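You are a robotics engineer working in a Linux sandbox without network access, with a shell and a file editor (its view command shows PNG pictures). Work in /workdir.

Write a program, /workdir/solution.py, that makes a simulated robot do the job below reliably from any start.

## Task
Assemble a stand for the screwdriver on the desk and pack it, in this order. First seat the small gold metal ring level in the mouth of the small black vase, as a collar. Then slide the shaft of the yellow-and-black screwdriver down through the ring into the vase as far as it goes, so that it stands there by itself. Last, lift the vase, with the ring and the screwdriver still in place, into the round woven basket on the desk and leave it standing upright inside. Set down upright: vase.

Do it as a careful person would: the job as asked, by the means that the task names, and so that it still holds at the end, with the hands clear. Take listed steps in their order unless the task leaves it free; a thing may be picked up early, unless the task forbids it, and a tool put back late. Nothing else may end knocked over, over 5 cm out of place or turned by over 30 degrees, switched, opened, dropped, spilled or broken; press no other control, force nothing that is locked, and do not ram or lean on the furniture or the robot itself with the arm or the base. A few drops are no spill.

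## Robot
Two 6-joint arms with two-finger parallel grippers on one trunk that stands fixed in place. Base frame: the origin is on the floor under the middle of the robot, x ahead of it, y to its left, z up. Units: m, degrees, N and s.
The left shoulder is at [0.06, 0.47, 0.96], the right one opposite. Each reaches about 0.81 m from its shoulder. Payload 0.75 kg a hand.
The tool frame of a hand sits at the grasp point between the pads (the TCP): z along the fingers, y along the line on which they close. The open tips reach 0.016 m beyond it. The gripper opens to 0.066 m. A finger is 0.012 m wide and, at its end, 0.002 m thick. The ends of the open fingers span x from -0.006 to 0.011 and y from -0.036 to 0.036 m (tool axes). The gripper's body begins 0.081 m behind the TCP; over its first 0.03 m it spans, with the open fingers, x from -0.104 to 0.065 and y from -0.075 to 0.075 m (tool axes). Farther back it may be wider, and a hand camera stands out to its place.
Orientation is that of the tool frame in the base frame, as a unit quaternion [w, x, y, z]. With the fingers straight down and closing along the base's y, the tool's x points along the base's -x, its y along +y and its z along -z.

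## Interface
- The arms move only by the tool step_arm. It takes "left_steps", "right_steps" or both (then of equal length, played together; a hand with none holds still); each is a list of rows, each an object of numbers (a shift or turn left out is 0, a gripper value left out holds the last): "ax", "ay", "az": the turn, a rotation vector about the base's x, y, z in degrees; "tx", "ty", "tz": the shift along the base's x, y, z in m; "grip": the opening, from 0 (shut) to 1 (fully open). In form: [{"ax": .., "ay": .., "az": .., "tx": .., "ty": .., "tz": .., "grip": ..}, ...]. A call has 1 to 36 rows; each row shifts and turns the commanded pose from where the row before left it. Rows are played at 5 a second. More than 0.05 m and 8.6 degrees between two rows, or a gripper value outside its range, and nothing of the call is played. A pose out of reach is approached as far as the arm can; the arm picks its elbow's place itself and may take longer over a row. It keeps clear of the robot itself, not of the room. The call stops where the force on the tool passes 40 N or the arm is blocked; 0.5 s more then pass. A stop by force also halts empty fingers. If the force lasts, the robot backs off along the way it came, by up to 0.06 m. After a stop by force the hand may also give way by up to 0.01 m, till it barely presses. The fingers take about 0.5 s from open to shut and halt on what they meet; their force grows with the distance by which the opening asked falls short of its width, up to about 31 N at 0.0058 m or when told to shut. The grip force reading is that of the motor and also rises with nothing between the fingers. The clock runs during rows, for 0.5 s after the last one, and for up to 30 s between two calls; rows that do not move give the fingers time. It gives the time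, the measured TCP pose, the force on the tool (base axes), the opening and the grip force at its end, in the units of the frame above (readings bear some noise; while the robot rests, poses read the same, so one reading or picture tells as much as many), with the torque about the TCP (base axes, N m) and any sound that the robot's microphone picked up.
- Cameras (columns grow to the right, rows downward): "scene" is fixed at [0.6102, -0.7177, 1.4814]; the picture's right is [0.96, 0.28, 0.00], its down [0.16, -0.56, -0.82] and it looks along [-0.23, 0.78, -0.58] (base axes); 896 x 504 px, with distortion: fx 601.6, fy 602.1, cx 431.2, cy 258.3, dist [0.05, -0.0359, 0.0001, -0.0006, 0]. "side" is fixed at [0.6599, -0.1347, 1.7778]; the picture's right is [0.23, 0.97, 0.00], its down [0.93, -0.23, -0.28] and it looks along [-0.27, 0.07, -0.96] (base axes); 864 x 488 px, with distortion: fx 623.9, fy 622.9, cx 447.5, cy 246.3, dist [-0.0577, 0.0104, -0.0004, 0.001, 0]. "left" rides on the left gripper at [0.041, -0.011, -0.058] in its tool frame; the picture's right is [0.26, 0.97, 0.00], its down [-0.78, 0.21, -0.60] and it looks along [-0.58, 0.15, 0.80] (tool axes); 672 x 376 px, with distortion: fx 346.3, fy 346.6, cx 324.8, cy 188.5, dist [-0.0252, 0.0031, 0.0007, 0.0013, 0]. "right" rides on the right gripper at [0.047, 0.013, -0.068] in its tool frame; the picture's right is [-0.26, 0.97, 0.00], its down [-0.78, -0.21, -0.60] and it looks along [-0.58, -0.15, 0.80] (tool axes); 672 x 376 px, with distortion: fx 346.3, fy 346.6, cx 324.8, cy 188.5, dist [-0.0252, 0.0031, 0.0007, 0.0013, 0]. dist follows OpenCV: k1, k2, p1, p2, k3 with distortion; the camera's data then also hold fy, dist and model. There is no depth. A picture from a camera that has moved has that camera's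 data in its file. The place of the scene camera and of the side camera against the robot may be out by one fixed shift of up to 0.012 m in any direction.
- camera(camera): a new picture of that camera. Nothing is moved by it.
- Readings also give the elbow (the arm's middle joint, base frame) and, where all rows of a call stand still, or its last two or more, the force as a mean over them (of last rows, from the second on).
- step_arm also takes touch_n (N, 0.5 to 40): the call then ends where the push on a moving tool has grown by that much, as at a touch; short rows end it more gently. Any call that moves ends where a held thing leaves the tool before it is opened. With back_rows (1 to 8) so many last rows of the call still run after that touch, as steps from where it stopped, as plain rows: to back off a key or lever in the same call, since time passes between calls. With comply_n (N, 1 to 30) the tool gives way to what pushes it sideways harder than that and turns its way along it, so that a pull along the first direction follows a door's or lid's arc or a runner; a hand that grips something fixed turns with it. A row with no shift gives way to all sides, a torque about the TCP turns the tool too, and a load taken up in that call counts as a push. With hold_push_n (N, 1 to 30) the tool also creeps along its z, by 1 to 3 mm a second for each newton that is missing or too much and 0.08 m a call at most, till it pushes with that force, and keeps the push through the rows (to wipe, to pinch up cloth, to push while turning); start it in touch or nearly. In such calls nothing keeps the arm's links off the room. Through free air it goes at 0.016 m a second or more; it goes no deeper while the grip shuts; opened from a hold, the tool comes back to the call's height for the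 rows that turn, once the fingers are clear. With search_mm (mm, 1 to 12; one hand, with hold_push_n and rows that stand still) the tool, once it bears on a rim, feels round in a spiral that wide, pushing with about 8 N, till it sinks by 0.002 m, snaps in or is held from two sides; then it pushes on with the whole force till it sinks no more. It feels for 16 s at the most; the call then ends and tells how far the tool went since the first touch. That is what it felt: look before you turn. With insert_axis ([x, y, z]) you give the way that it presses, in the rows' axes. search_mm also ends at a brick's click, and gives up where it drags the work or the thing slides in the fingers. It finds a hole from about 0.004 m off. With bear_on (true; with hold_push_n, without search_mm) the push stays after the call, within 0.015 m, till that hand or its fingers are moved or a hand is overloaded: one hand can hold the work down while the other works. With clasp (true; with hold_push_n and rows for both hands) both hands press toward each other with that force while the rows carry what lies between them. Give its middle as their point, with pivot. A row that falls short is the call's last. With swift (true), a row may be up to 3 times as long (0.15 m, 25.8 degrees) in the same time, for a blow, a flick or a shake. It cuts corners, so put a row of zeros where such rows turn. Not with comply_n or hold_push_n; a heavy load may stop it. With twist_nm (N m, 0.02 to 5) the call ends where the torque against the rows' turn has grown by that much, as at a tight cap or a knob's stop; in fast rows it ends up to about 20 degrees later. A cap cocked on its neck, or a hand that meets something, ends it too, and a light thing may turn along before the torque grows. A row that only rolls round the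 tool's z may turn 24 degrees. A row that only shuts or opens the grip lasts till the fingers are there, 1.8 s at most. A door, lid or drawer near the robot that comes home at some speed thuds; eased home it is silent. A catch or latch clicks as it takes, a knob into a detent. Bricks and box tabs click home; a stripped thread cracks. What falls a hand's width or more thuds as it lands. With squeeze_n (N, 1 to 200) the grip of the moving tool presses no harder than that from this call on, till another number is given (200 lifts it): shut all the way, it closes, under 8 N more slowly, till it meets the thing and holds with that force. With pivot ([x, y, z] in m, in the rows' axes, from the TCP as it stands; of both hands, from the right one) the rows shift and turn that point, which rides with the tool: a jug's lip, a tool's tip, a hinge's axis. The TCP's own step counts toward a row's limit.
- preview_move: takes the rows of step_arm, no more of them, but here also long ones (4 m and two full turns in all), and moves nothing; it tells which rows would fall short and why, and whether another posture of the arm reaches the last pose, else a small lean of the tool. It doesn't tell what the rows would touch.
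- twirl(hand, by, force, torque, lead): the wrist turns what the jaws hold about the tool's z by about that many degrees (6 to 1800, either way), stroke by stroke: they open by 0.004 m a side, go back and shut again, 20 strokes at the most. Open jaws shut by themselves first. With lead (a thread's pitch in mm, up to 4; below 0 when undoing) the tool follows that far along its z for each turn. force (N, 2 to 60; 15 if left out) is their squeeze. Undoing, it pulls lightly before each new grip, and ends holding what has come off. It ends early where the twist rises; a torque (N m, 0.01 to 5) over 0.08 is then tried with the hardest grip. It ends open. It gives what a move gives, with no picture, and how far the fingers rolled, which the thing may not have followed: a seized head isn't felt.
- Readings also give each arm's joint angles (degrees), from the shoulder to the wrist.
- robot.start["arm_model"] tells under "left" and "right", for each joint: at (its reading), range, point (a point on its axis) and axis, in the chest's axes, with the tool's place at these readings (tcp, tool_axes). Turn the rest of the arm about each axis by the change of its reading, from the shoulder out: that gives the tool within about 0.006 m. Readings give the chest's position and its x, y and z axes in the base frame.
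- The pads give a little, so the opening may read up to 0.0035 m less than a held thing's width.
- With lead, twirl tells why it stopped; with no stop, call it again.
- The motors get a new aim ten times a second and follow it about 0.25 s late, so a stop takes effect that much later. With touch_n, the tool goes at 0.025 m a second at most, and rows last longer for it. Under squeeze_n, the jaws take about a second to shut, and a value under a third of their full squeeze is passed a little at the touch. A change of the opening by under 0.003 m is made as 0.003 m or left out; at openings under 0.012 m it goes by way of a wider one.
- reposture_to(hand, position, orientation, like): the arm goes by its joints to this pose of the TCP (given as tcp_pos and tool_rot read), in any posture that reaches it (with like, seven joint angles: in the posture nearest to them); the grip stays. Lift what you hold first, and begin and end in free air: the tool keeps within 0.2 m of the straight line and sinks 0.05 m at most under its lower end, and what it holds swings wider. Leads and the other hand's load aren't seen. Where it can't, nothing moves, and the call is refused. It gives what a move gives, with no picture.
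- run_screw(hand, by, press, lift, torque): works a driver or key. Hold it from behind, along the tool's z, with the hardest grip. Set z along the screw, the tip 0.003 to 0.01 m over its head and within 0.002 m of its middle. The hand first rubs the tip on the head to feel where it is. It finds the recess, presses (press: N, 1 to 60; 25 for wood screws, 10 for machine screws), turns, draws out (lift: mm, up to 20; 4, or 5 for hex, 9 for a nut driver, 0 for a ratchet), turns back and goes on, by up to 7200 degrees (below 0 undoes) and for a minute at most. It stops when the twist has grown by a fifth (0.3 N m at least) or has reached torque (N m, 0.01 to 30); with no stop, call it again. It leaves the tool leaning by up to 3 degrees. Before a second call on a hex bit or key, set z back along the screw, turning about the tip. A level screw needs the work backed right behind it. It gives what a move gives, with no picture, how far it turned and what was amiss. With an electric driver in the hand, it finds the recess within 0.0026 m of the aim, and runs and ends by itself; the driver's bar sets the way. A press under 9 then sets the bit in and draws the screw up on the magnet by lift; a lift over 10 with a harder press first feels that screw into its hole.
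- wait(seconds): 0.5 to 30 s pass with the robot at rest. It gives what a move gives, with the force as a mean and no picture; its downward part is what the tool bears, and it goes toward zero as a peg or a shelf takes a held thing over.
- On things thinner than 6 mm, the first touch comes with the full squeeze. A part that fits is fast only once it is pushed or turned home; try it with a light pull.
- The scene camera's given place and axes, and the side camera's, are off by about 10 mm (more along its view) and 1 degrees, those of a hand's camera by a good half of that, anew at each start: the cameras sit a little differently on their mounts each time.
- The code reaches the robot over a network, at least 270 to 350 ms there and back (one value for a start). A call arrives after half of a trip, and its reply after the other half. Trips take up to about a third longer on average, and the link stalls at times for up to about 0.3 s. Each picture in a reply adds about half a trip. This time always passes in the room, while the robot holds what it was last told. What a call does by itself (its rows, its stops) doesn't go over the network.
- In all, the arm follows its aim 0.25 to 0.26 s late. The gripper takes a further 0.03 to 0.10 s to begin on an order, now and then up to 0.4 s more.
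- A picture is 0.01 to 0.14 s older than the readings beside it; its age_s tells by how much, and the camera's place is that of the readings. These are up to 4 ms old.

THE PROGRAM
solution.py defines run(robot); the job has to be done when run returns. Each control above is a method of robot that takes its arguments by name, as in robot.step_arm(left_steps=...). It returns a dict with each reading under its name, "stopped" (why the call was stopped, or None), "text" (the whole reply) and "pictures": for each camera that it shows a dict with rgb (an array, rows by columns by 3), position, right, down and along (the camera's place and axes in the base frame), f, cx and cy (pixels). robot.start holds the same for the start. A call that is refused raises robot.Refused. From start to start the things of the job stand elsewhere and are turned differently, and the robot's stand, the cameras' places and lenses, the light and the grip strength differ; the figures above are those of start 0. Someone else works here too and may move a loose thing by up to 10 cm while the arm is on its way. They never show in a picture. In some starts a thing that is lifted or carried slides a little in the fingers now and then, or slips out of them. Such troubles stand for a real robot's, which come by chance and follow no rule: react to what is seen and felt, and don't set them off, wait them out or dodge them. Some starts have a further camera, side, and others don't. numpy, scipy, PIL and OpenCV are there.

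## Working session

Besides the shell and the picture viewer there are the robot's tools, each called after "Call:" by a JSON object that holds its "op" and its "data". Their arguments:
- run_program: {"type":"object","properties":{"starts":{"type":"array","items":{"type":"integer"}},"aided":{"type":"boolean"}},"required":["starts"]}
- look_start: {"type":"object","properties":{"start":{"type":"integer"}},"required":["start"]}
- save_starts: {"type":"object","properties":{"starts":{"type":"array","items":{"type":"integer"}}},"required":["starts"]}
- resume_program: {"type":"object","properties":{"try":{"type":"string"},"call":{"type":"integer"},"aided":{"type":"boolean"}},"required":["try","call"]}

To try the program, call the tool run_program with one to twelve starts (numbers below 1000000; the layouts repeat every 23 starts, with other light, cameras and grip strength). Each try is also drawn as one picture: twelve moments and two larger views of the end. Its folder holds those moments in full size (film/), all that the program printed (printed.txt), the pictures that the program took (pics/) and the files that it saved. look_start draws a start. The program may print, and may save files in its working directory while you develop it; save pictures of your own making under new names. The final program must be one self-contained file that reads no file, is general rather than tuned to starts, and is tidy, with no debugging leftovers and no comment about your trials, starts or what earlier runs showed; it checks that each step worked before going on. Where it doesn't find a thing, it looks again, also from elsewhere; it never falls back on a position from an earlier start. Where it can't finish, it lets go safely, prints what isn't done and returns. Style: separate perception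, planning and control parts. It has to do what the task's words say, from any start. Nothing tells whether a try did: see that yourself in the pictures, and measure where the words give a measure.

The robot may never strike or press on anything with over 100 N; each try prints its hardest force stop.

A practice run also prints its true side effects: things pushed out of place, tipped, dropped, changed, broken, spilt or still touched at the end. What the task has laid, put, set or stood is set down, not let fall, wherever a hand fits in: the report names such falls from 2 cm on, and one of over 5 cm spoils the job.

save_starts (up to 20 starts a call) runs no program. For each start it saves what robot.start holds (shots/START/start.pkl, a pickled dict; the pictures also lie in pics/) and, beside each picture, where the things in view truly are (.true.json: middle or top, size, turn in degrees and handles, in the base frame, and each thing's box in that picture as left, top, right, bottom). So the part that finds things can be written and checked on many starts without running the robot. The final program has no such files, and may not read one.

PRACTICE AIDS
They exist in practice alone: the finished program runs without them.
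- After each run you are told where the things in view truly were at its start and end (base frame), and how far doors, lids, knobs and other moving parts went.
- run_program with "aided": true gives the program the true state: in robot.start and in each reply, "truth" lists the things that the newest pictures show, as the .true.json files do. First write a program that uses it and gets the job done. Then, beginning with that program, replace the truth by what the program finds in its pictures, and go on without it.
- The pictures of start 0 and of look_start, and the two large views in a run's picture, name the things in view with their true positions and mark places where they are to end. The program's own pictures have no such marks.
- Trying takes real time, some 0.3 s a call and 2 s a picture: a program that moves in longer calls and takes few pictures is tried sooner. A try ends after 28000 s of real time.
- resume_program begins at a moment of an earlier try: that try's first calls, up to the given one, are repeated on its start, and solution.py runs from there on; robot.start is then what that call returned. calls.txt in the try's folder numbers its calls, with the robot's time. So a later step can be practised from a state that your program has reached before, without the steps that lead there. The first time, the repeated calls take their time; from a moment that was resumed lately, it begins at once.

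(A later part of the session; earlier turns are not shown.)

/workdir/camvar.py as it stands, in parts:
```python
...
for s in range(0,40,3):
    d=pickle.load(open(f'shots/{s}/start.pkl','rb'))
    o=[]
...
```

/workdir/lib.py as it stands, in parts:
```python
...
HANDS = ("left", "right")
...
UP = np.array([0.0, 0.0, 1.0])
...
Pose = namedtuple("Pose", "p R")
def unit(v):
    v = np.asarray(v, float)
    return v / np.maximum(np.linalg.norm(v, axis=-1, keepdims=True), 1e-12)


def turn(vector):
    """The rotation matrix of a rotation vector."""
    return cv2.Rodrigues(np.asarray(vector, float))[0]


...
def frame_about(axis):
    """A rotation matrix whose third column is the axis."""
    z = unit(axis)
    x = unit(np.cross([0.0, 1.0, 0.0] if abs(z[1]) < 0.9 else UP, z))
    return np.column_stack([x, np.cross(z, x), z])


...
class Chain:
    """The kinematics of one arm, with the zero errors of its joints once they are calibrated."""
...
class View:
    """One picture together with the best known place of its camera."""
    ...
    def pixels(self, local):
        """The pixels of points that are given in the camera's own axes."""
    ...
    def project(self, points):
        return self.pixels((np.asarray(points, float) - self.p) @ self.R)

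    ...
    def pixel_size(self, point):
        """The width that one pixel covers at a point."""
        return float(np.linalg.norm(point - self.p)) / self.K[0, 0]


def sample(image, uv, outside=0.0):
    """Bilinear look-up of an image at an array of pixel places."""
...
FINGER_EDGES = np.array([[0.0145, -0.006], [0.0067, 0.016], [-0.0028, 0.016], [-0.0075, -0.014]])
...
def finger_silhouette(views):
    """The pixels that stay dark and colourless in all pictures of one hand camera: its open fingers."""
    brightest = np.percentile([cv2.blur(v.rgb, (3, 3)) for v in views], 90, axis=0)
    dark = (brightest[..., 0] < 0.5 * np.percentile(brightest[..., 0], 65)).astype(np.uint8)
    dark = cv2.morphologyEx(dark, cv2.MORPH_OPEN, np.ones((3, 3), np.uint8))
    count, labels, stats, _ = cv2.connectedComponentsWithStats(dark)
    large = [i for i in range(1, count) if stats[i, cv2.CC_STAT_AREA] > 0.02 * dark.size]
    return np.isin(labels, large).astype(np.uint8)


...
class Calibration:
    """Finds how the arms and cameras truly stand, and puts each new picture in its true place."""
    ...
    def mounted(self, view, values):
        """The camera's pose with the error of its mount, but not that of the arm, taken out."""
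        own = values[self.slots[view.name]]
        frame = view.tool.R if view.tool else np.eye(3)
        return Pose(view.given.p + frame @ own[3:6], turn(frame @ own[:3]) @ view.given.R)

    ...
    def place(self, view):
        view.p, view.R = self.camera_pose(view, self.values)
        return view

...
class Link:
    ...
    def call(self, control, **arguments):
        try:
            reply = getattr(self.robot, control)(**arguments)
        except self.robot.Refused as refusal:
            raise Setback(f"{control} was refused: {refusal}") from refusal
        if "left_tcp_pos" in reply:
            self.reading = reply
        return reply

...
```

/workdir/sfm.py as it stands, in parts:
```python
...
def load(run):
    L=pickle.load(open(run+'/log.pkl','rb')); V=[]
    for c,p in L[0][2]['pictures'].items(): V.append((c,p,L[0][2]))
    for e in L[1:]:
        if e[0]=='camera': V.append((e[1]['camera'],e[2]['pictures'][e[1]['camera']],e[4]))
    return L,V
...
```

View /workdir/v/m.png

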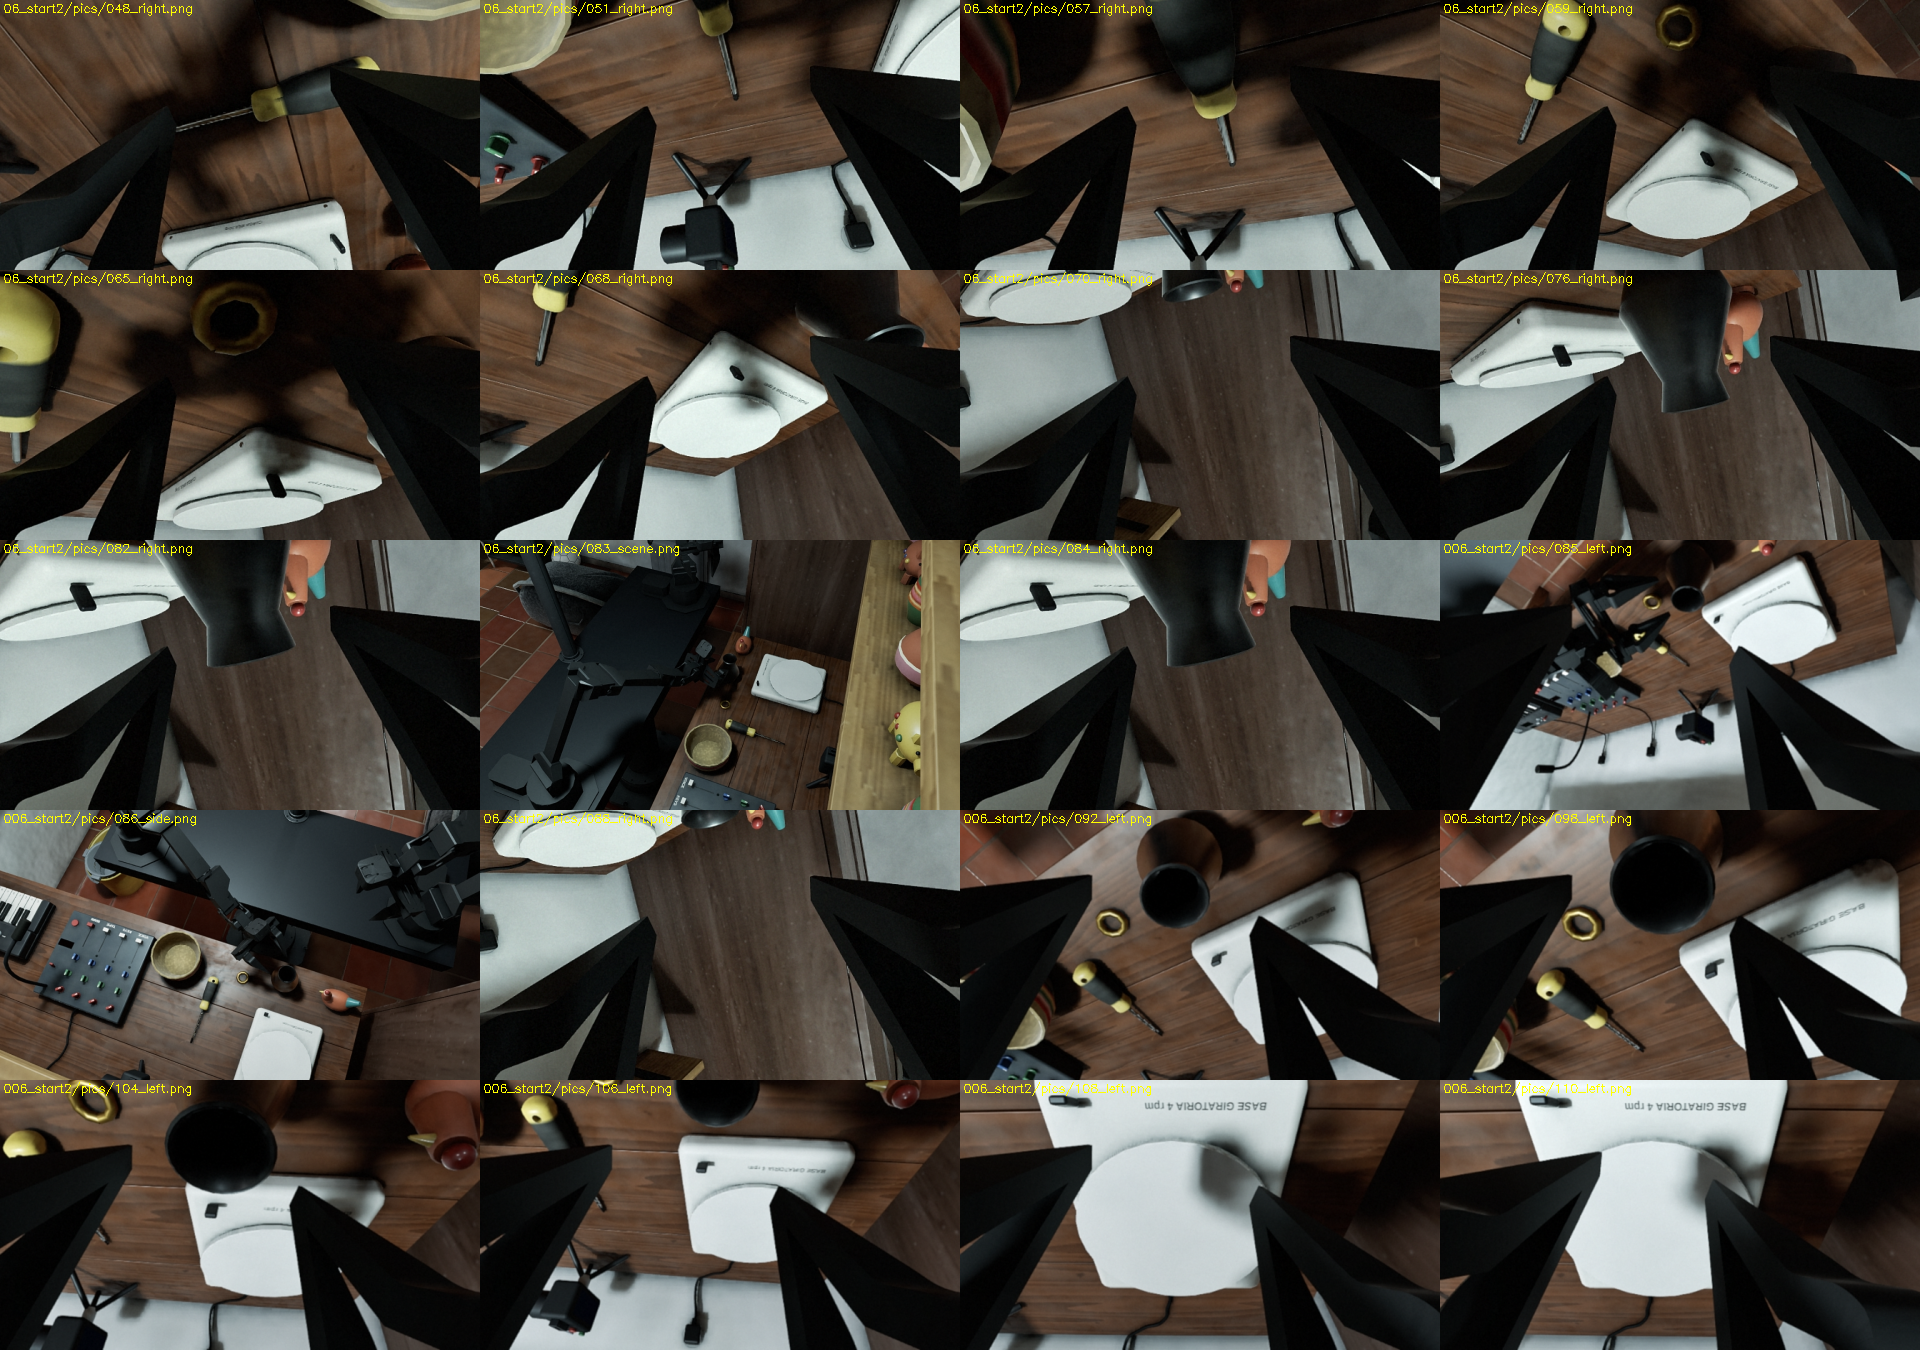

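View /workdir/start0/pics/000_scene.png

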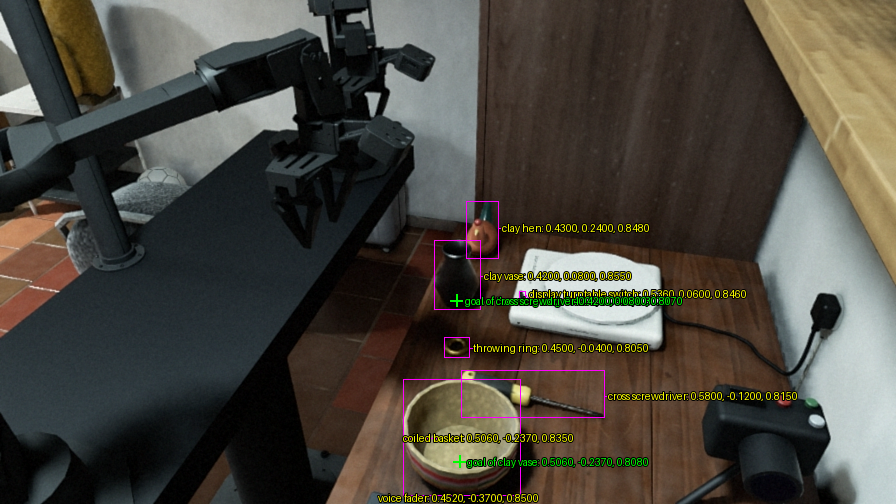

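```bash
cd /workdir && cat > off.py <<'EOF'
import pickle, sys, numpy as np, cv2
from lib import *
np.set_printoptions(precision=4, suppress=True, linewidth=200)
class Run:
    def __init__(s, path):
        s.log, s.notes = pickle.load(open(f'/workdir/runs/{path}/log.pkl','rb'))
        s.start = s.log[0][2]
        s.chains = {h: Chain(s.start, h) for h in HANDS}
        s.views = []; s.T = {}; reading = s.start; T={}
        for i,(n,k,r) in enumerate(s.log):
            if 'left_tcp_pos' in r: reading = r
            for t in r.get('truth') or []: T[t['name']] = t
            for c,p in (r.get('pictures') or {}).items():
                v = View(c,p,reading); v.i = i; v.T = dict(T); s.views.append(v)
        s.T = T
        s.cal = Calibration(s.chains, list(s.start['pictures']))
        if 'cal' in s.notes and len(s.notes['cal'])==len(s.cal.values): s.apply(s.notes['cal'])
    def apply(s, values):
        s.cal.values = values
        for h in HANDS: s.chains[h].zero_error = values[s.cal.slots[h]][6:].copy()
        for v in s.views: s.cal.place(v)
    def v(s, i, name=None):
        return [v for v in s.views if v.i==i and name in (None,v.name)][0]
def bright(rgb, g=0.55): return (255*(rgb/255.)**g).astype(np.uint8)
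def crop(v, centre, half, out=400, lines=(), g=0.55):
    c = v.project(centre); r = half/v.pixel_size(centre); k = out/(2*r)
    M = np.array([[k,0,out/2-k*c[0]],[0,k,out/2-k*c[1]]])
    im = cv2.warpAffine(bright(v.rgb,g)[...,::-1].copy(), M, (out,out), flags=cv2.INTER_CUBIC)
    for pts,col in lines:
        for u in v.project(pts).reshape(-1,2):
            u = M@np.r_[u,1]
            if np.all(np.abs(u)<5000): cv2.circle(im,(int(u[0]*16),int(u[1]*16)),16,col,-1,cv2.LINE_AA,4)
    cv2.putText(im,f'{getattr(v,"i","")} {v.name}',(3,14),0,0.5,(0,255,255),1)
    return im
def sheet(ims, cols, out='/workdir/v/m.png'):
    ims=list(ims)
    while len(ims)%cols: ims.append(np.zeros_like(ims[0]))
    cv2.imwrite(out,np.vstack([np.hstack(ims[i:i+cols]) for i in range(0,len(ims),cols)]))
def circle(c, r, n=40, axis=UP):
    a=np.linspace(0,2*np.pi,n,endpoint=False); F=frame_about(axis)
    return np.asarray(c)+r*(np.cos(a)[:,None]*F[:,0]+np.sin(a)[:,None]*F[:,1])
EOF
cat > t1.py <<'EOF'
from off import *
for name in ('006_start2','006_start9'):
    r=Run(name)
    for k,t in r.T.items(): print(k,t)
    print([(v.i,v.name) for v in r.views])
    print(r.cal.values)
EOF
python3 t1.py
```

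```text
throwing ring {'name': 'throwing ring', 'centre': [0.4, 0.01, 0.805], 'size': [0.047, 0.048, 0.014], 'yaw': 0.0, 'tilt': 0, 'foot_top_z': [0.798, 0.812]}
clay vase {'name': 'clay vase', 'centre': [0.37, 0.13, 0.855], 'size': [0.08, 0.076, 0.111], 'yaw': 0.0, 'tilt': 0, 'foot_top_z': [0.8, 0.911]}
cross screwdriver {'name': 'cross screwdriver', 'centre': [0.53, -0.07, 0.815], 'size': [0.204, 0.034, 0.031], 'yaw': 0.0, 'tilt': 0, 'foot_top_z': [0.8, 0.831], 'handles': [[0.474, -0.07, 0.815]]}
coiled basket {'name': 'coiled basket', 'centre': [0.408, -0.193, 0.835], 'size': [0.147, 0.147, 0.07], 'yaw': 95.0, 'tilt': 0, 'foot_top_z': [0.8, 0.87]}
clay hen {'name': 'clay hen', 'centre': [0.38, 0.29, 0.848], 'size': [0.12, 0.06, 0.097], 'yaw': -90.0, 'tilt': 0, 'foot_top_z': [0.8, 0.897]}
display turntable switch {'name': 'display turntable switch', 'centre': [0.486, 0.11, 0.846], 'handles': [[0.485, 0.11, 0.851]], 'moves': 'turns', 'axis': [0.0, 1.0, 0.0], 'pivot': [0.49, 0.11, 0.835], 'now': -0.0, 'shut_open': [0.0, 36.0]}
voice fader {'name': 'voice fader', 'centre': [0.402, -0.32, 0.85], 'handles': [[0.402, -0.32, 0.853]], 'moves': 'slides', 'axis': [1.0, 0.0, 0.0], 'now': 0.0, 'shut_open': [0.0, 0.064]}
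display turntable plate {'name': 'display turntable plate', 'centre': [0.61, 0.18, 0.841], 'moves': 'turns', 'axis': [0.0, 0.0, 1.0], 'pivot': [0.61, 0.18, 0.84], 'now': 0.0, 'shut_open': [0.0, 360.0]}
display turntable {'name': 'display turntable', 'centre': [0.59, 0.18, 0.817], 'size': [0.2, 0.24, 0.035], 'yaw': -90.0, 'tilt': 0, 'foot_top_z': [0.8, 0.835]}
keys fader {'name': 'keys fader', 'centre': [0.402, -0.376, 0.85], 'handles': [[0.402, -0.376, 0.853]], 'moves': 'slides', 'axis': [1.0, 0.0, 0.0], 'now': 0.0, 'shut_open': [0.0, 0.064]}
voice bass knob {'name': 'voice bass knob', 'centre': [0.51, -0.32, 0.85], 'handles': [[0.51, -0.32, 0.855]], 'moves': 'turns', 'axis': [0.0, 0.0, -1.0], 'pivot': [0.51, -0.32, 0.84], 'now': 130.0, 'shut_open': [0.0, 260.0]}
tape fader {'name': 'tape fader', 'centre': [0.402, -0.432, 0.85], 'handles': [[0.402, -0.432, 0.853]], 'moves': 'slides', 'axis': [1.0, 0.0, 0.0], 'now': 0.0, 'shut_open': [0.0, 0.064]}
voice treble knob {'name': 'voice treble knob', 'centre': [0.562, -0.32, 0.85], 'handles': [[0.562, -0.32, 0.855]], 'moves': 'turns', 'axis': [0.0, 0.0, -1.0], 'pivot': [0.562, -0.32, 0.84], 'now': 130.0, 'shut_open': [0.0, 260.0]}
keys bass knob {'name': 'keys bass knob', 'centre': [0.51, -0.376, 0.85], 'handles': [[0.51, -0.376, 0.855]], 'moves': 'turns', 'axis': [0.0, 0.0, -1.0], 'pivot': [0.51, -0.376, 0.84], 'now': 130.0, 'shut_open': [0.0, 260.0]}
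main fader {'name': 'main fader', 'centre': [0.402, -0.488, 0.85], 'handles': [[0.402, -0.488, 0.853]], 'moves': 'slides', 'axis': [1.0, 0.0, 0.0], 'now': 0.0, 'shut_open': [0.0, 0.064]}
tape bass knob {'name': 'tape bass knob', 'centre': [0.51, -0.432, 0.85], 'handles': [[0.51, -0.432, 0.855]], 'moves': 'turns', 'axis': [0.0, 0.0, -1.0], 'pivot': [0.51, -0.432, 0.84], 'now': 130.0, 'shut_open': [0.0, 260.0]}
keys treble knob {'name': 'keys treble knob', 'centre': [0.562, -0.376, 0.85], 'handles': [[0.562, -0.376, 0.855]], 'moves': 'turns', 'axis': [0.0, 0.0, -1.0], 'pivot': [0.562, -0.376, 0.84], 'now': 130.0, 'shut_open': [0.0, 260.0]}
sound mixer {'name': 'sound mixer', 'centre': [0.51, -0.43, 0.946], 'size': [0.29, 0.28, 0.292], 'yaw': -90.0, 'tilt': 0, 'foot_top_z': [0.8, 1.092]}
voice gain knob {'name': 'voice gain knob', 'centre': [0.614, -0.32, 0.85], 'handles': [[0.614, -0.32, 0.855]], 'moves': 'turns', 'axis': [0.0, 0.0, -1.0], 'pivot': [0.614, -0.32, 0.84], 'now': 0.0, 'shut_open': [0.0, 260.0]}
tape treble knob {'name': 'tape treble knob', 'centre': [0.562, -0.432, 0.85], 'handles': [[0.562, -0.432, 0.855]], 'moves': 'turns', 'axis': [0.0, 0.0, -1.0], 'pivot': [0.562, -0.432, 0.84], 'now': 130.0, 'shut_open': [0.0, 260.0]}
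keys gain knob {'name': 'keys gain knob', 'centre': [0.614, -0.376, 0.85], 'handles': [[0.614, -0.376, 0.855]], 'moves': 'turns', 'axis': [0.0, 0.0, -1.0], 'pivot': [0.614, -0.376, 0.84], 'now': 0.0, 'shut_open': [0.0, 260.0]}
main bass knob {'name': 'main bass knob', 'centre': [0.51, -0.488, 0.85], 'handles': [[0.51, -0.488, 0.855]], 'moves': 'turns', 'axis': [0.0, 0.0, -1.0], 'pivot': [0.51, -0.488, 0.84], 'now': 130.0, 'shut_open': [0.0, 260.0]}
video camera {'name': 'video camera', 'centre': [0.79, -0.148, 0.884], 'size': [0.141, 0.154, 0.172], 'yaw': 0.0, 'tilt': 0, 'foot_top_z': [0.798, 0.971]}
film button {'name': 'film button', 'centre': [0.802, -0.14, 0.962], 'handles': [[0.802, -0.14, 0.966]], 'moves': 'slides', 'axis': [0.0, 0.0, -1.0], 'now': -0.0, 'shut_open': [0.0, 0.003]}
video camera power button {'name': 'video camera power button', 'centre': [0.83, -0.135, 0.962], 'handles': [[0.83, -0.135, 0.966]], 'moves': 'slides', 'axis': [0.0, 0.0, -1.0], 'now': -0.0, 'shut_open': [0.0, 0.003]}
[(0, 'scene'), (0, 'right'), (0, 'left'), (0, 'side'), (5, 'right'), (7, 'right'), (9, 'right'), (11, 'right'), (13, 'right'), (15, 'right'), (17, 'right'), (20, 'left'), (22, 'left'), (24, 'left'), (26, 'left'), (28, 'left'), (30, 'left'), (32, 'left'), (34, 'scene'), (35, 'side'), (37, 'right'), (39, 'right'), (41, 'right'), (46, 'right'), (48, 'right'), (53, 'right'), (55, 'right'), (57, 'right'), (62, 'right'), (67, 'right'), (68, 'scene'), (69, 'right'), (70, 'left'), (71, 'side'), (73, 'right'), (76, 'left'), (81, 'left'), (86, 'left'), (88, 'left'), (90, 'left'), (92, 'left'), (94, 'left')]
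[-0.011  -0.027   0.0026  0.002   0.0056 -0.0216  0.0094  0.0032 -0.0005  0.0032 -0.0055 -0.0053  0.023   0.0005 -0.0011 -0.0629 -0.0113 -0.0796  0.0057 -0.0114 -0.0008  0.0039  0.007  -0.004
  0.0097  0.0019  0.0013 -0.0326 -0.0055  0.0134 -0.0079 -0.0106  0.006   0.0044 -0.0032  0.0044]
throwing ring {'name': 'throwing ring', 'centre': [0.4, 0.01, 0.805], 'size': [0.047, 0.048, 0.014], 'yaw': 0.0, 'tilt': 0, 'foot_top_z': [0.798, 0.812]}
clay vase {'name': 'clay vase', 'centre': [0.37, 0.13, 0.855], 'size': [0.08, 0.076, 0.111], 'yaw': 0.0, 'tilt': 0, 'foot_top_z': [0.8, 0.911]}
cross screwdriver {'name': 'cross screwdriver', 'centre': [0.53, -0.07, 0.815], 'size': [0.204, 0.034, 0.031], 'yaw': 0.0, 'tilt': 0, 'foot_top_z': [0.8, 0.831], 'handles': [[0.474, -0.07, 0.815]]}
coiled basket {'name': 'coiled basket', 'centre': [0.518, -0.192, 0.835], 'size': [0.147, 0.147, 0.07], 'yaw': 175.0, 'tilt': 0, 'foot_top_z': [0.8, 0.87]}
clay hen {'name': 'clay hen', 'centre': [0.38, 0.29, 0.848], 'size': [0.12, 0.06, 0.097], 'yaw': -90.0, 'tilt': 0, 'foot_top_z': [0.8, 0.897]}
display turntable switch {'name': 'display turntable switch', 'centre': [0.486, 0.11, 0.846], 'handles': [[0.485, 0.11, 0.851]], 'moves': 'turns', 'axis': [0.0, 1.0, 0.0], 'pivot': [0.49, 0.11, 0.835], 'now': -0.0, 'shut_open': [0.0, 36.0]}
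voice fader {'name': 'voice fader', 'centre': [0.402, -0.32, 0.85], 'handles': [[0.402, -0.32, 0.853]], 'moves': 'slides', 'axis': [1.0, 0.0, 0.0], 'now': 0.0, 'shut_open': [0.0, 0.064]}
display turntable plate {'name': 'display turntable plate', 'centre': [0.61, 0.18, 0.841], 'moves': 'turns', 'axis': [0.0, 0.0, 1.0], 'pivot': [0.61, 0.18, 0.84], 'now': 0.0, 'shut_open': [0.0, 360.0]}
display turntable {'name': 'display turntable', 'centre': [0.59, 0.18, 0.817], 'size': [0.2, 0.24, 0.035], 'yaw': -90.0, 'tilt': 0, 'foot_top_z': [0.8, 0.835]}
keys fader {'name': 'keys fader', 'centre': [0.402, -0.376, 0.85], 'handles': [[0.402, -0.376, 0.853]], 'moves': 'slides', 'axis': [1.0, 0.0, 0.0], 'now': 0.0, 'shut_open': [0.0, 0.064]}
voice bass knob {'name': 'voice bass knob', 'centre': [0.51, -0.32, 0.85], 'handles': [[0.51, -0.32, 0.855]], 'moves': 'turns', 'axis': [0.0, 0.0, -1.0], 'pivot': [0.51, -0.32, 0.84], 'now': 130.0, 'shut_open': [0.0, 260.0]}
tape fader {'name': 'tape fader', 'centre': [0.402, -0.432, 0.85], 'handles': [[0.402, -0.432, 0.853]], 'moves': 'slides', 'axis': [1.0, 0.0, 0.0], 'now': 0.0, 'shut_open': [0.0, 0.064]}
keys bass knob {'name': 'keys bass knob', 'centre': [0.51, -0.376, 0.85], 'handles': [[0.51, -0.376, 0.855]], 'moves': 'turns', 'axis': [0.0, 0.0, -1.0], 'pivot': [0.51, -0.376, 0.84], 'now': 130.0, 'shut_open': [0.0, 260.0]}
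voice treble knob {'name': 'voice treble knob', 'centre': [0.562, -0.32, 0.85], 'handles': [[0.562, -0.32, 0.855]], 'moves': 'turns', 'axis': [0.0, 0.0, -1.0], 'pivot': [0.562, -0.32, 0.84], 'now': 130.0, 'shut_open': [0.0, 260.0]}
main fader {'name': 'main fader', 'centre': [0.402, -0.488, 0.85], 'handles': [[0.402, -0.488, 0.853]], 'moves': 'slides', 'axis': [1.0, 0.0, 0.0], 'now': 0.0, 'shut_open': [0.0, 0.064]}
tape bass knob {'name': 'tape bass knob', 'centre': [0.51, -0.432, 0.85], 'handles': [[0.51, -0.432, 0.855]], 'moves': 'turns', 'axis': [0.0, 0.0, -1.0], 'pivot': [0.51, -0.432, 0.84], 'now': 130.0, 'shut_open': [0.0, 260.0]}
keys treble knob {'name': 'keys treble knob', 'centre': [0.562, -0.376, 0.85], 'handles': [[0.562, -0.376, 0.855]], 'moves': 'turns', 'axis': [0.0, 0.0, -1.0], 'pivot': [0.562, -0.376, 0.84], 'now': 130.0, 'shut_open': [0.0, 260.0]}
sound mixer {'name': 'sound mixer', 'centre': [0.51, -0.43, 0.946], 'size': [0.29, 0.28, 0.292], 'yaw': -90.0, 'tilt': 0, 'foot_top_z': [0.8, 1.092]}
voice gain knob {'name': 'voice gain knob', 'centre': [0.614, -0.32, 0.85], 'handles': [[0.614, -0.32, 0.855]], 'moves': 'turns', 'axis': [0.0, 0.0, -1.0], 'pivot': [0.614, -0.32, 0.84], 'now': 0.0, 'shut_open': [0.0, 260.0]}
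tape treble knob {'name': 'tape treble knob', 'centre': [0.562, -0.432, 0.85], 'handles': [[0.562, -0.432, 0.855]], 'moves': 'turns', 'axis': [0.0, 0.0, -1.0], 'pivot': [0.562, -0.432, 0.84], 'now': 130.0, 'shut_open': [0.0, 260.0]}
main bass knob {'name': 'main bass knob', 'centre': [0.51, -0.488, 0.85], 'handles': [[0.51, -0.488, 0.855]], 'moves': 'turns', 'axis': [0.0, 0.0, -1.0], 'pivot': [0.51, -0.488, 0.84], 'now': 130.0, 'shut_open': [0.0, 260.0]}
keys gain knob {'name': 'keys gain knob', 'centre': [0.614, -0.376, 0.85], 'handles': [[0.614, -0.376, 0.855]], 'moves': 'turns', 'axis': [0.0, 0.0, -1.0], 'pivot': [0.614, -0.376, 0.84], 'now': 0.0, 'shut_open': [0.0, 260.0]}
video camera {'name': 'video camera', 'centre': [0.79, -0.148, 0.884], 'size': [0.141, 0.154, 0.172], 'yaw': 0.0, 'tilt': 0, 'foot_top_z': [0.798, 0.971]}
film button {'name': 'film button', 'centre': [0.802, -0.14, 0.962], 'handles': [[0.802, -0.14, 0.966]], 'moves': 'slides', 'axis': [0.0, 0.0, -1.0], 'now': -0.0, 'shut_open': [0.0, 0.003]}
[(0, 'scene'), (0, 'right'), (0, 'left'), (0, 'side'), (5, 'right'), (7, 'right'), (9, 'right'), (11, 'right'), (13, 'right'), (15, 'right'), (17, 'right'), (20, 'left'), (22, 'left'), (24, 'left'), (26, 'left'), (28, 'left'), (30, 'left'), (32, 'left'), (34, 'scene'), (35, 'side'), (37, 'right'), (39, 'right'), (41, 'right'), (46, 'right'), (48, 'right'), (53, 'right'), (55, 'right'), (57, 'right'), (62, 'right'), (67, 'right'), (68, 'scene'), (69, 'right'), (70, 'left'), (71, 'side'), (73, 'right'), (76, 'left'), (81, 'left'), (86, 'left'), (88, 'left'), (90, 'left'), (92, 'left'), (94, 'left')]
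[ 0.0016 -0.0025  0.0169  0.0016  0.0004  0.002  -0.0071  0.0242  0.0006  0.003  -0.002   0.0013 -0.012   0.0002  0.0018  0.0436 -0.0518  0.0117  0.0014  0.0116 -0.0002  0.0029 -0.0013 -0.0057
 -0.0083  0.0008 -0.0005 -0.0007 -0.0206  0.0178 -0.0048 -0.0063  0.0076  0.0086 -0.0026  0.0006]
```

```bash
cd /workdir && cat > t1.py <<'EOF'
from off import *
ims=[]
prof=[(0.0,0.025),(0.02,0.036),(0.04,0.039),(0.06,0.032),(0.08,0.023),(0.094,0.020),(0.11,0.024)]
for name in ('006_start2','006_start9'):
    r=Run(name)
    for i,n in ((62,'right'),(67,'right'),(76,'left'),(81,'left'),(86,'left'),(34,'scene')):
        v=r.v(i,n); V=np.array(v.T['clay vase']['centre'])*[1,1,0]
        print(V)
        ims.append(crop(v,V+0.88*UP,0.06,450,[(circle(V+UP*(0.8+z),rr,24),(0,0,255)) for z,rr in prof],g=0.45))
sheet(ims,4)
EOF
python3 t1.py
```

```text
[0.37 0.13 0.  ]
[0.37 0.13 0.  ]
[0.37 0.13 0.  ]
[0.37 0.13 0.  ]
[0.37 0.13 0.  ]
[0.37 0.13 0.  ]
[0.37 0.13 0.  ]
[0.37 0.13 0.  ]
[0.37 0.13 0.  ]
[0.37 0.13 0.  ]
[0.37 0.13 0.  ]
[0.37 0.13 0.  ]
```

View /workdir/v/m.png

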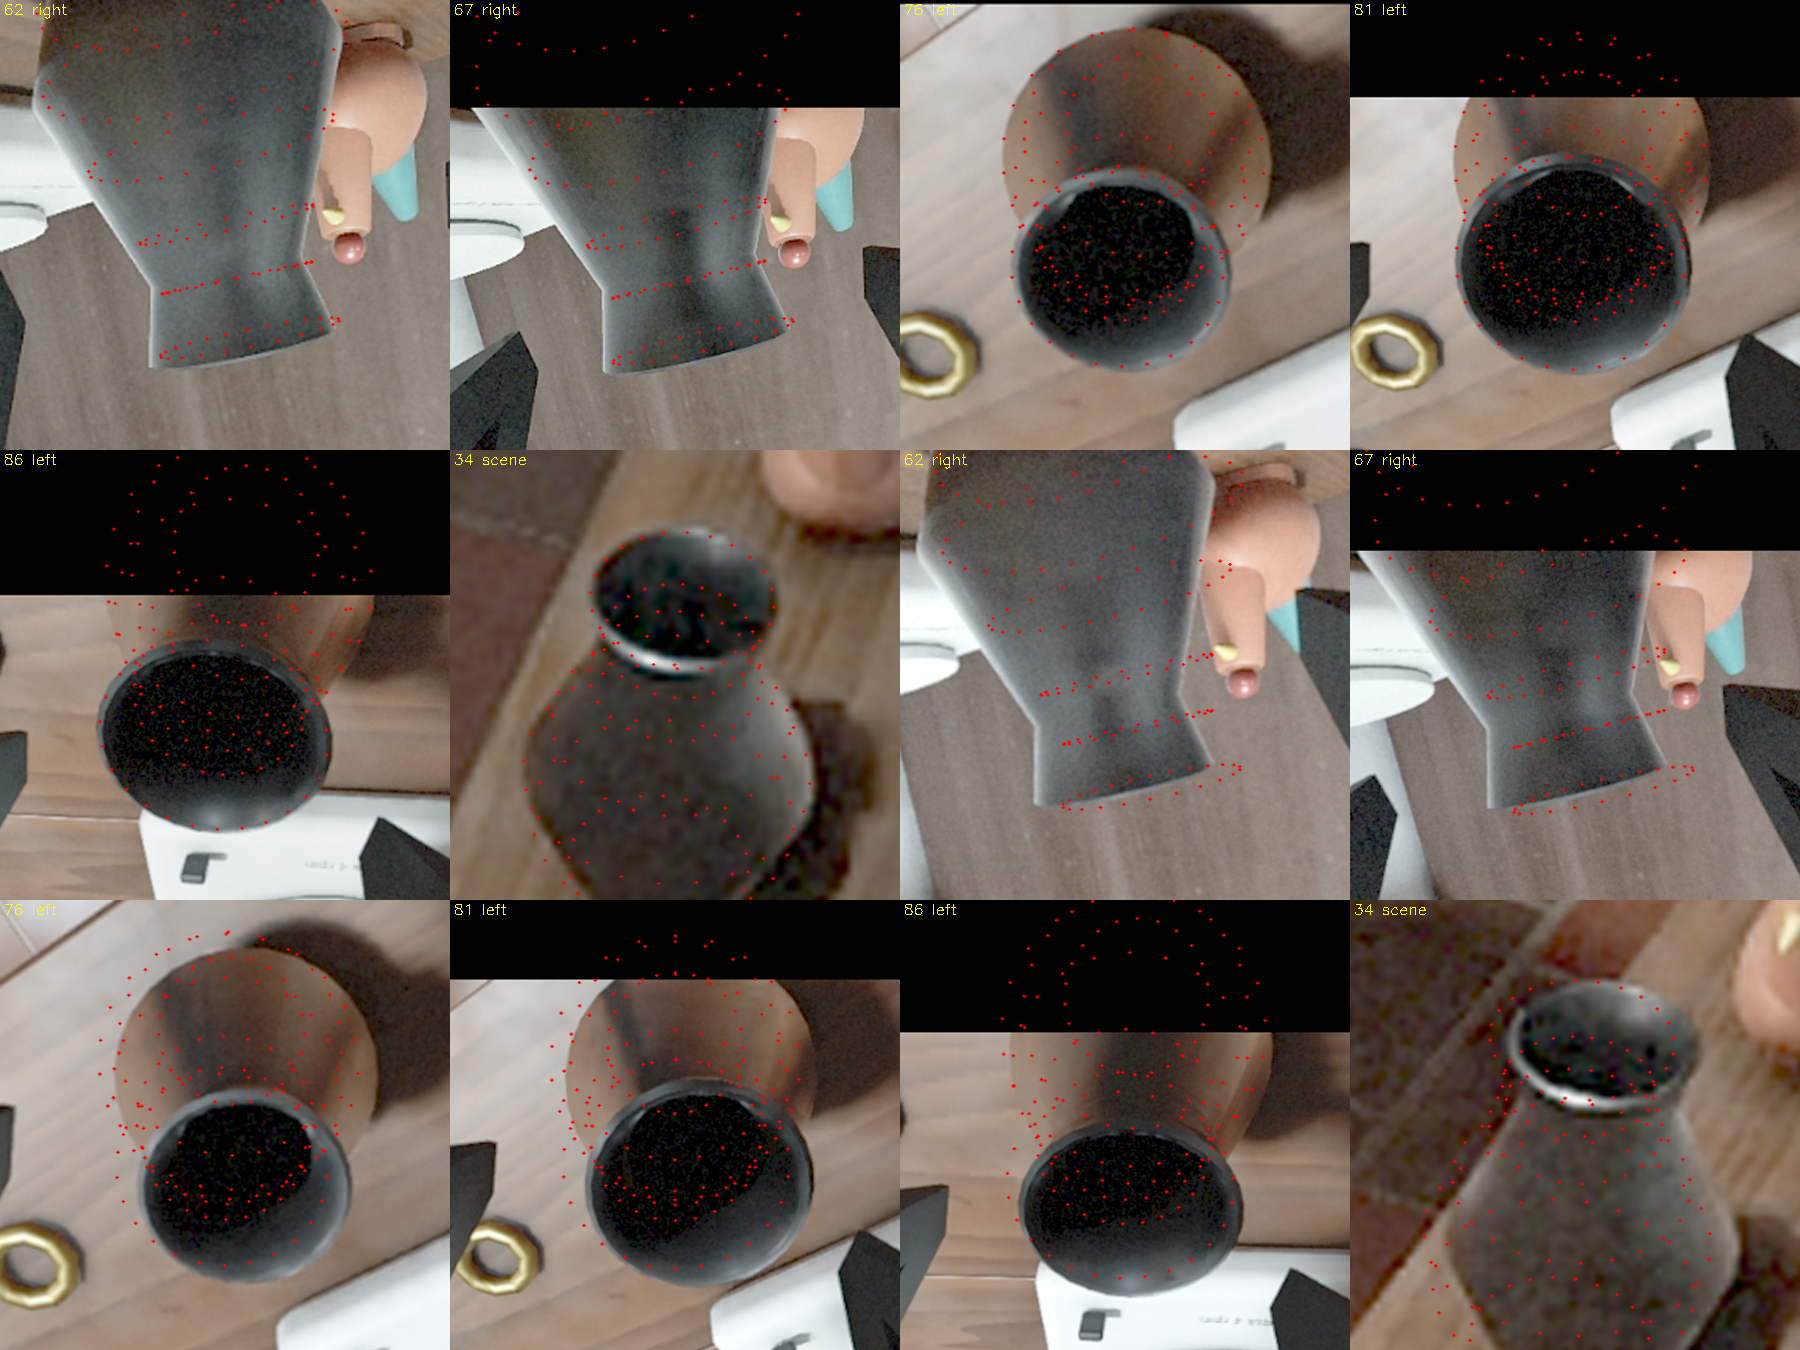

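```bash
cd /workdir && cat > t1.py <<'EOF'
from off import *
ims=[]
for name in ('006_start2','006_start9'):
    r=Run(name)
    for h in HANDS:
        own=[v for v in r.views if v.name==h and v.i<=32]
        m=np.percentile([v.rgb for v in own],90,axis=0).astype(np.uint8)
        im=cv2.resize(bright(m)[...,::-1].copy(),None,fx=1.4,fy=1.4)
        sil=finger_silhouette(own)
        cs,_=cv2.findContours(cv2.resize(sil,None,fx=1.4,fy=1.4),cv2.RETR_LIST,cv2.CHAIN_APPROX_NONE); cv2.drawContours(im,cs,-1,(0,255,0),1)
        v=own[1]; half=v.openings[h]/2
        for cam,col in ((r.cal.mounted(v,r.cal.values),(0,0,255)),(v.given,(255,128,0))):
          for y in (-half,half):
            P=np.array([[x,y,z] for x,z in FINGER_EDGES])
            uv=v.pixels((v.tool.p+P@v.tool.R.T-cam.p)@cam.R)
            cv2.polylines(im,[((uv+0.5)*1.4*16-8).astype(np.int32)],False,col,1,cv2.LINE_AA,4)
        print(name,h,((v.given.p-v.tool.p)@v.tool.R).round(4), r.cal.values[r.cal.slots[h]][:6].round(4), half)
        ims.append(im)
sheet(ims,2)
EOF
python3 t1.py
```

```text
006_start2 left [ 0.0466 -0.012  -0.0687] [ 0.0057 -0.0114 -0.0008  0.0039  0.007  -0.004 ] 0.03295
006_start2 right [ 0.0479  0.0131 -0.067 ] [ 0.0094  0.0032 -0.0005  0.0032 -0.0055 -0.0053] 0.03295
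006_start9 left [ 0.0481 -0.0133 -0.0681] [ 0.0014  0.0116 -0.0002  0.0029 -0.0013 -0.0057] 0.03305
006_start9 right [ 0.0474  0.0135 -0.0671] [-0.0071  0.0242  0.0006  0.003  -0.002   0.0013] 0.03305
```

View /workdir/v/m.png

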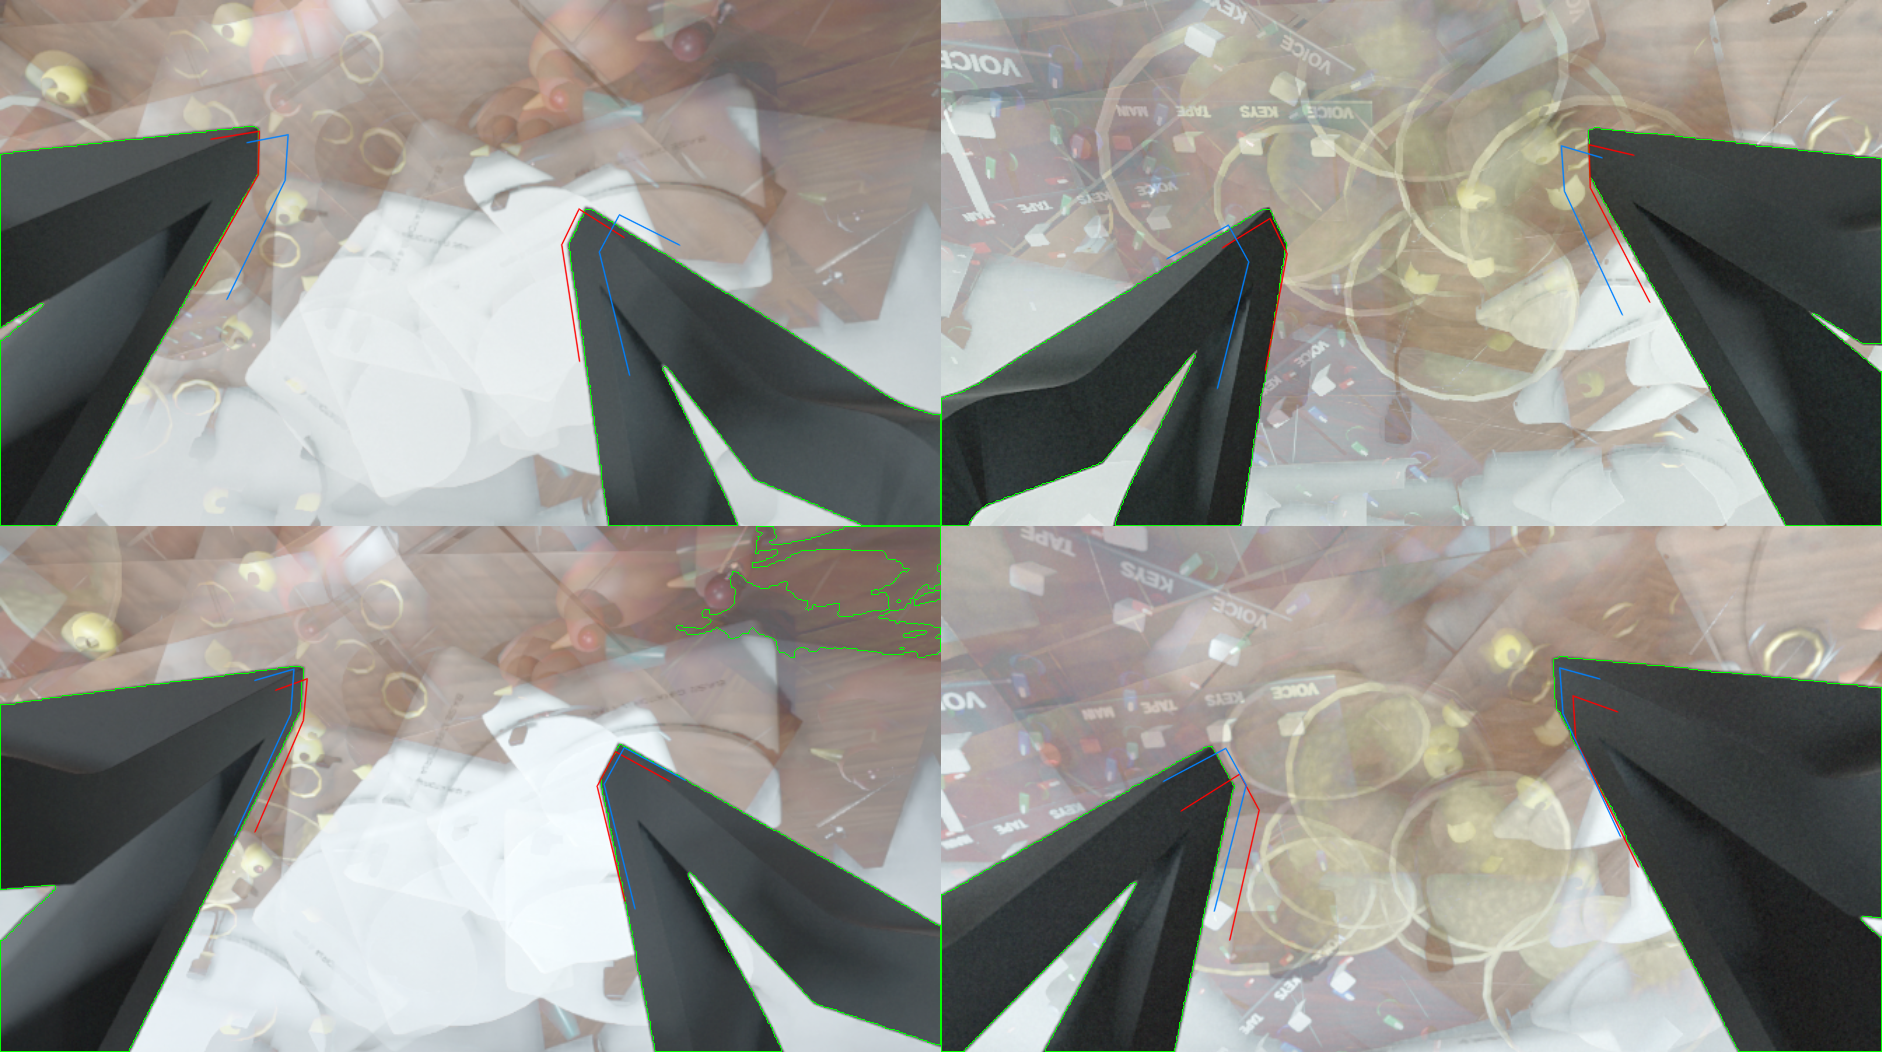

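```bash
cd /workdir && cat > fing.py <<'EOF'
from off import *
from scipy.sparse import lil_matrix
def model(m, half):
    xA,xB,t,cx,cy,dx,y0=m
    segs=[]
    for s in (-1,1):
        Ao=np.array([xA,s*(half+y0+t),0.016]); C=np.array([cx,s*(half+y0+cy),-0.01]); Ai=np.array([xA,s*(half+y0),0.016]); B=np.array([xB,s*(half+y0),0.016]); D=np.array([dx,s*(half+y0),-0.03])
        segs+=[(C,Ao),(Ai,B),(B,D)]
    return np.array([a+(b-a)*k for a,b in segs for k in np.linspace(0.15,0.85,6)])
def proj(v,P,c):
    cam=Pose(v.given.p+v.tool.R@c[3:], turn(v.tool.R@c[:3])@v.given.R)
    return v.pixels((v.tool.p+P@v.tool.R.T-cam.p)@cam.R)
def signed(mask): return ndimage.gaussian_filter(ndimage.distance_transform_edt(1-mask)-ndimage.distance_transform_edt(mask),1.0).astype(np.float32)
def look(sd,uv): return ndimage.map_coordinates(sd,[uv[:,1],uv[:,0]],order=1,mode='nearest')
data=[]
for s in range(40):
    st=pickle.load(open(f'shots/{s}/start.pkl','rb'))
    for h in HANDS:
        v=View(h,st['pictures'][h],st)
        g=cv2.blur(v.rgb,(3,3)).astype(float)
        data.append((s,v,g))
m=np.array([0.0067,-0.0028,0.002,0.016,0.012,-0.0098,0]); sp=np.array([0.008]*3+[0.004]*3)
def edges(v,g,c,m,rng):
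    P=model(m,v.openings[v.name]/2); uv=proj(v,P,c).reshape(6,6,2)
    t=unit(uv[:,-1]-uv[:,0]); n=np.stack([t[:,1],-t[:,0]],-1); n[:3]*=np.sign(n[1,0]); n[3:]*=-np.sign(n[4,0])
    n=np.repeat(n[:,None],6,1).reshape(-1,2); uv=uv.reshape(-1,2)
    k=np.arange(-rng,rng+.1,0.5)
    pr=sample(g[...,0].astype(np.float32),uv[:,None]+k[:,None]*n[:,None])
    d=ndimage.gaussian_filter1d(pr,2,axis=1,order=1)/(1 if rng<5 else ndimage.gaussian_filter1d(pr,3,axis=1)+15)
    b=d.argmax(1); return uv+k[b][:,None]*n,n,d.max(1)
out=[]
for s,v,g in data:
    best=None
    for dx in np.arange(-.008,.0081,.002):
      for dy in np.arange(-.008,.0081,.002):
       for dz in (-.004,0,.004):
        c=np.r_[0,0,0,dx,dy,dz]; e,n,w=edges(v,g,c,m,6); sc=np.sqrt(np.maximum(w,0)).mean()
        if best is None or sc>best[0]: best=(sc,c)
    c=best[1]
    for rng in (8,6,3):
        e,n,w=edges(v,g,c,m,rng)
        c=least_squares(lambda x:np.r_[np.sum((proj(v,model(m,v.openings[v.name]/2),x*sp)-e)*n,1),x],c/sp,loss='soft_l1').x*sp
    out.append([v,g,c])
for it in range(4):
    E=[edges(v,g,c,m,4 if it<3 else 2.5) for v,g,c in out]
    def res(x):
        mm=x[:7]*0.001; C=x[7:].reshape(-1,6)
        return np.concatenate([np.r_[2*np.sum((proj(v,model(mm,v.openings[v.name]/2),c*sp)-e)*n,1)*(w>1.2),c] for (v,_,_),c,(e,n,w) in zip(out,C,E)])
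    S=lil_matrix((42*len(out),7+6*len(out)),dtype=int); S[:,:7]=1
    for i in range(len(out)): S[42*i:42*i+42,7+6*i:13+6*i]=1
    r=least_squares(res,np.r_[m*1000,np.ravel([c/sp for _,_,c in out])],jac_sparsity=S,loss='soft_l1',max_nfev=40,x_scale='jac')
    m=r.x[:7]*.001; C=r.x[7:].reshape(-1,6)*sp
    for o,c in zip(out,C): o[2]=c
    f=np.abs(r.fun.reshape(-1,42)[:,:36]/2).mean(1); print(m*1000,np.median(f),len(out),C.mean(0),C.std(0))
    out=[o for o,ff,(e,n,w) in zip(out,f,E) if ff<max(2*np.median(f),0.4) and (w>1.2).mean()>0.7]
EOF
time python3 fing.py
```

```text
[ 9.0311 -0.6101  0.5256 16.3092  6.8817 -8.4102 -0.4967] 0.32161043833703135 80 [-0.002   0.0014 -0.0005  0.0001  0.0002  0.0002] [0.0277 0.0151 0.0158 0.0043 0.0042 0.0044]
[ 9.7013 -0.879  -0.7719 16.3696  6.1733 -8.5502 -0.3797] 0.20582191820013762 53 [-0.0035 -0.0002  0.0011  0.0003 -0.0001 -0.0001] [0.029  0.0084 0.0116 0.0037 0.0041 0.0045]
[ 9.5201 -1.1413 -0.8468 16.0571  6.5494 -8.8615 -0.1825] 0.1875193177727783 46 [-0.0029 -0.0004  0.0008  0.0003 -0.0001 -0.0001] [0.0294 0.0086 0.0109 0.0035 0.0042 0.0043]
[ 9.4822 -1.1568 -0.7922 16.0845  6.4715 -8.8646 -0.1808] 0.1451238445709495 46 [-0.0025 -0.0003  0.0011  0.0003 -0.     -0.0001] [0.0294 0.0082 0.0109 0.0035 0.0042 0.0043]
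real	0m33.804s
user	0m32.290s
sys	0m0.635s
```

```bash
cd /workdir && cat >> fing.py <<'EOF'
for h in HANDS:
    C=np.array([c for v,g,c in out if v.name==h]); print(h,len(C),C.mean(0),C.std(0))
pickle.dump([(v,g,c) for v,g,c in out],open('/tmp/fing.pkl','wb'))
ims=[]
for v,g,c in out[:4]:
    im=cv2.resize(bright(v.rgb)[...,::-1].copy(),None,fx=3,fy=3,interpolation=cv2.INTER_CUBIC)
    for u in proj(v,model(m,v.openings[v.name]/2),c): cv2.circle(im,(int((u[0]*3+1)*16),int((u[1]*3+1)*16)),24,(0,0,255),-1,cv2.LINE_AA,4)
    ims.append(cv2.resize(im[200:900,300:1700],None,fx=0.65,fy=0.65))
sheet(ims,2)
EOF
python3 fing.py | tail -n 2
```

```text
left 21 [ 0.0267 -0.0011  0.0099  0.0003  0.0037  0.0006] [0.0128 0.0092 0.0086 0.0037 0.0028 0.0045]
right 25 [-0.0271  0.0004 -0.0062  0.0004 -0.0032 -0.0008] [0.0113 0.0072 0.0063 0.0033 0.0022 0.004 ]
```

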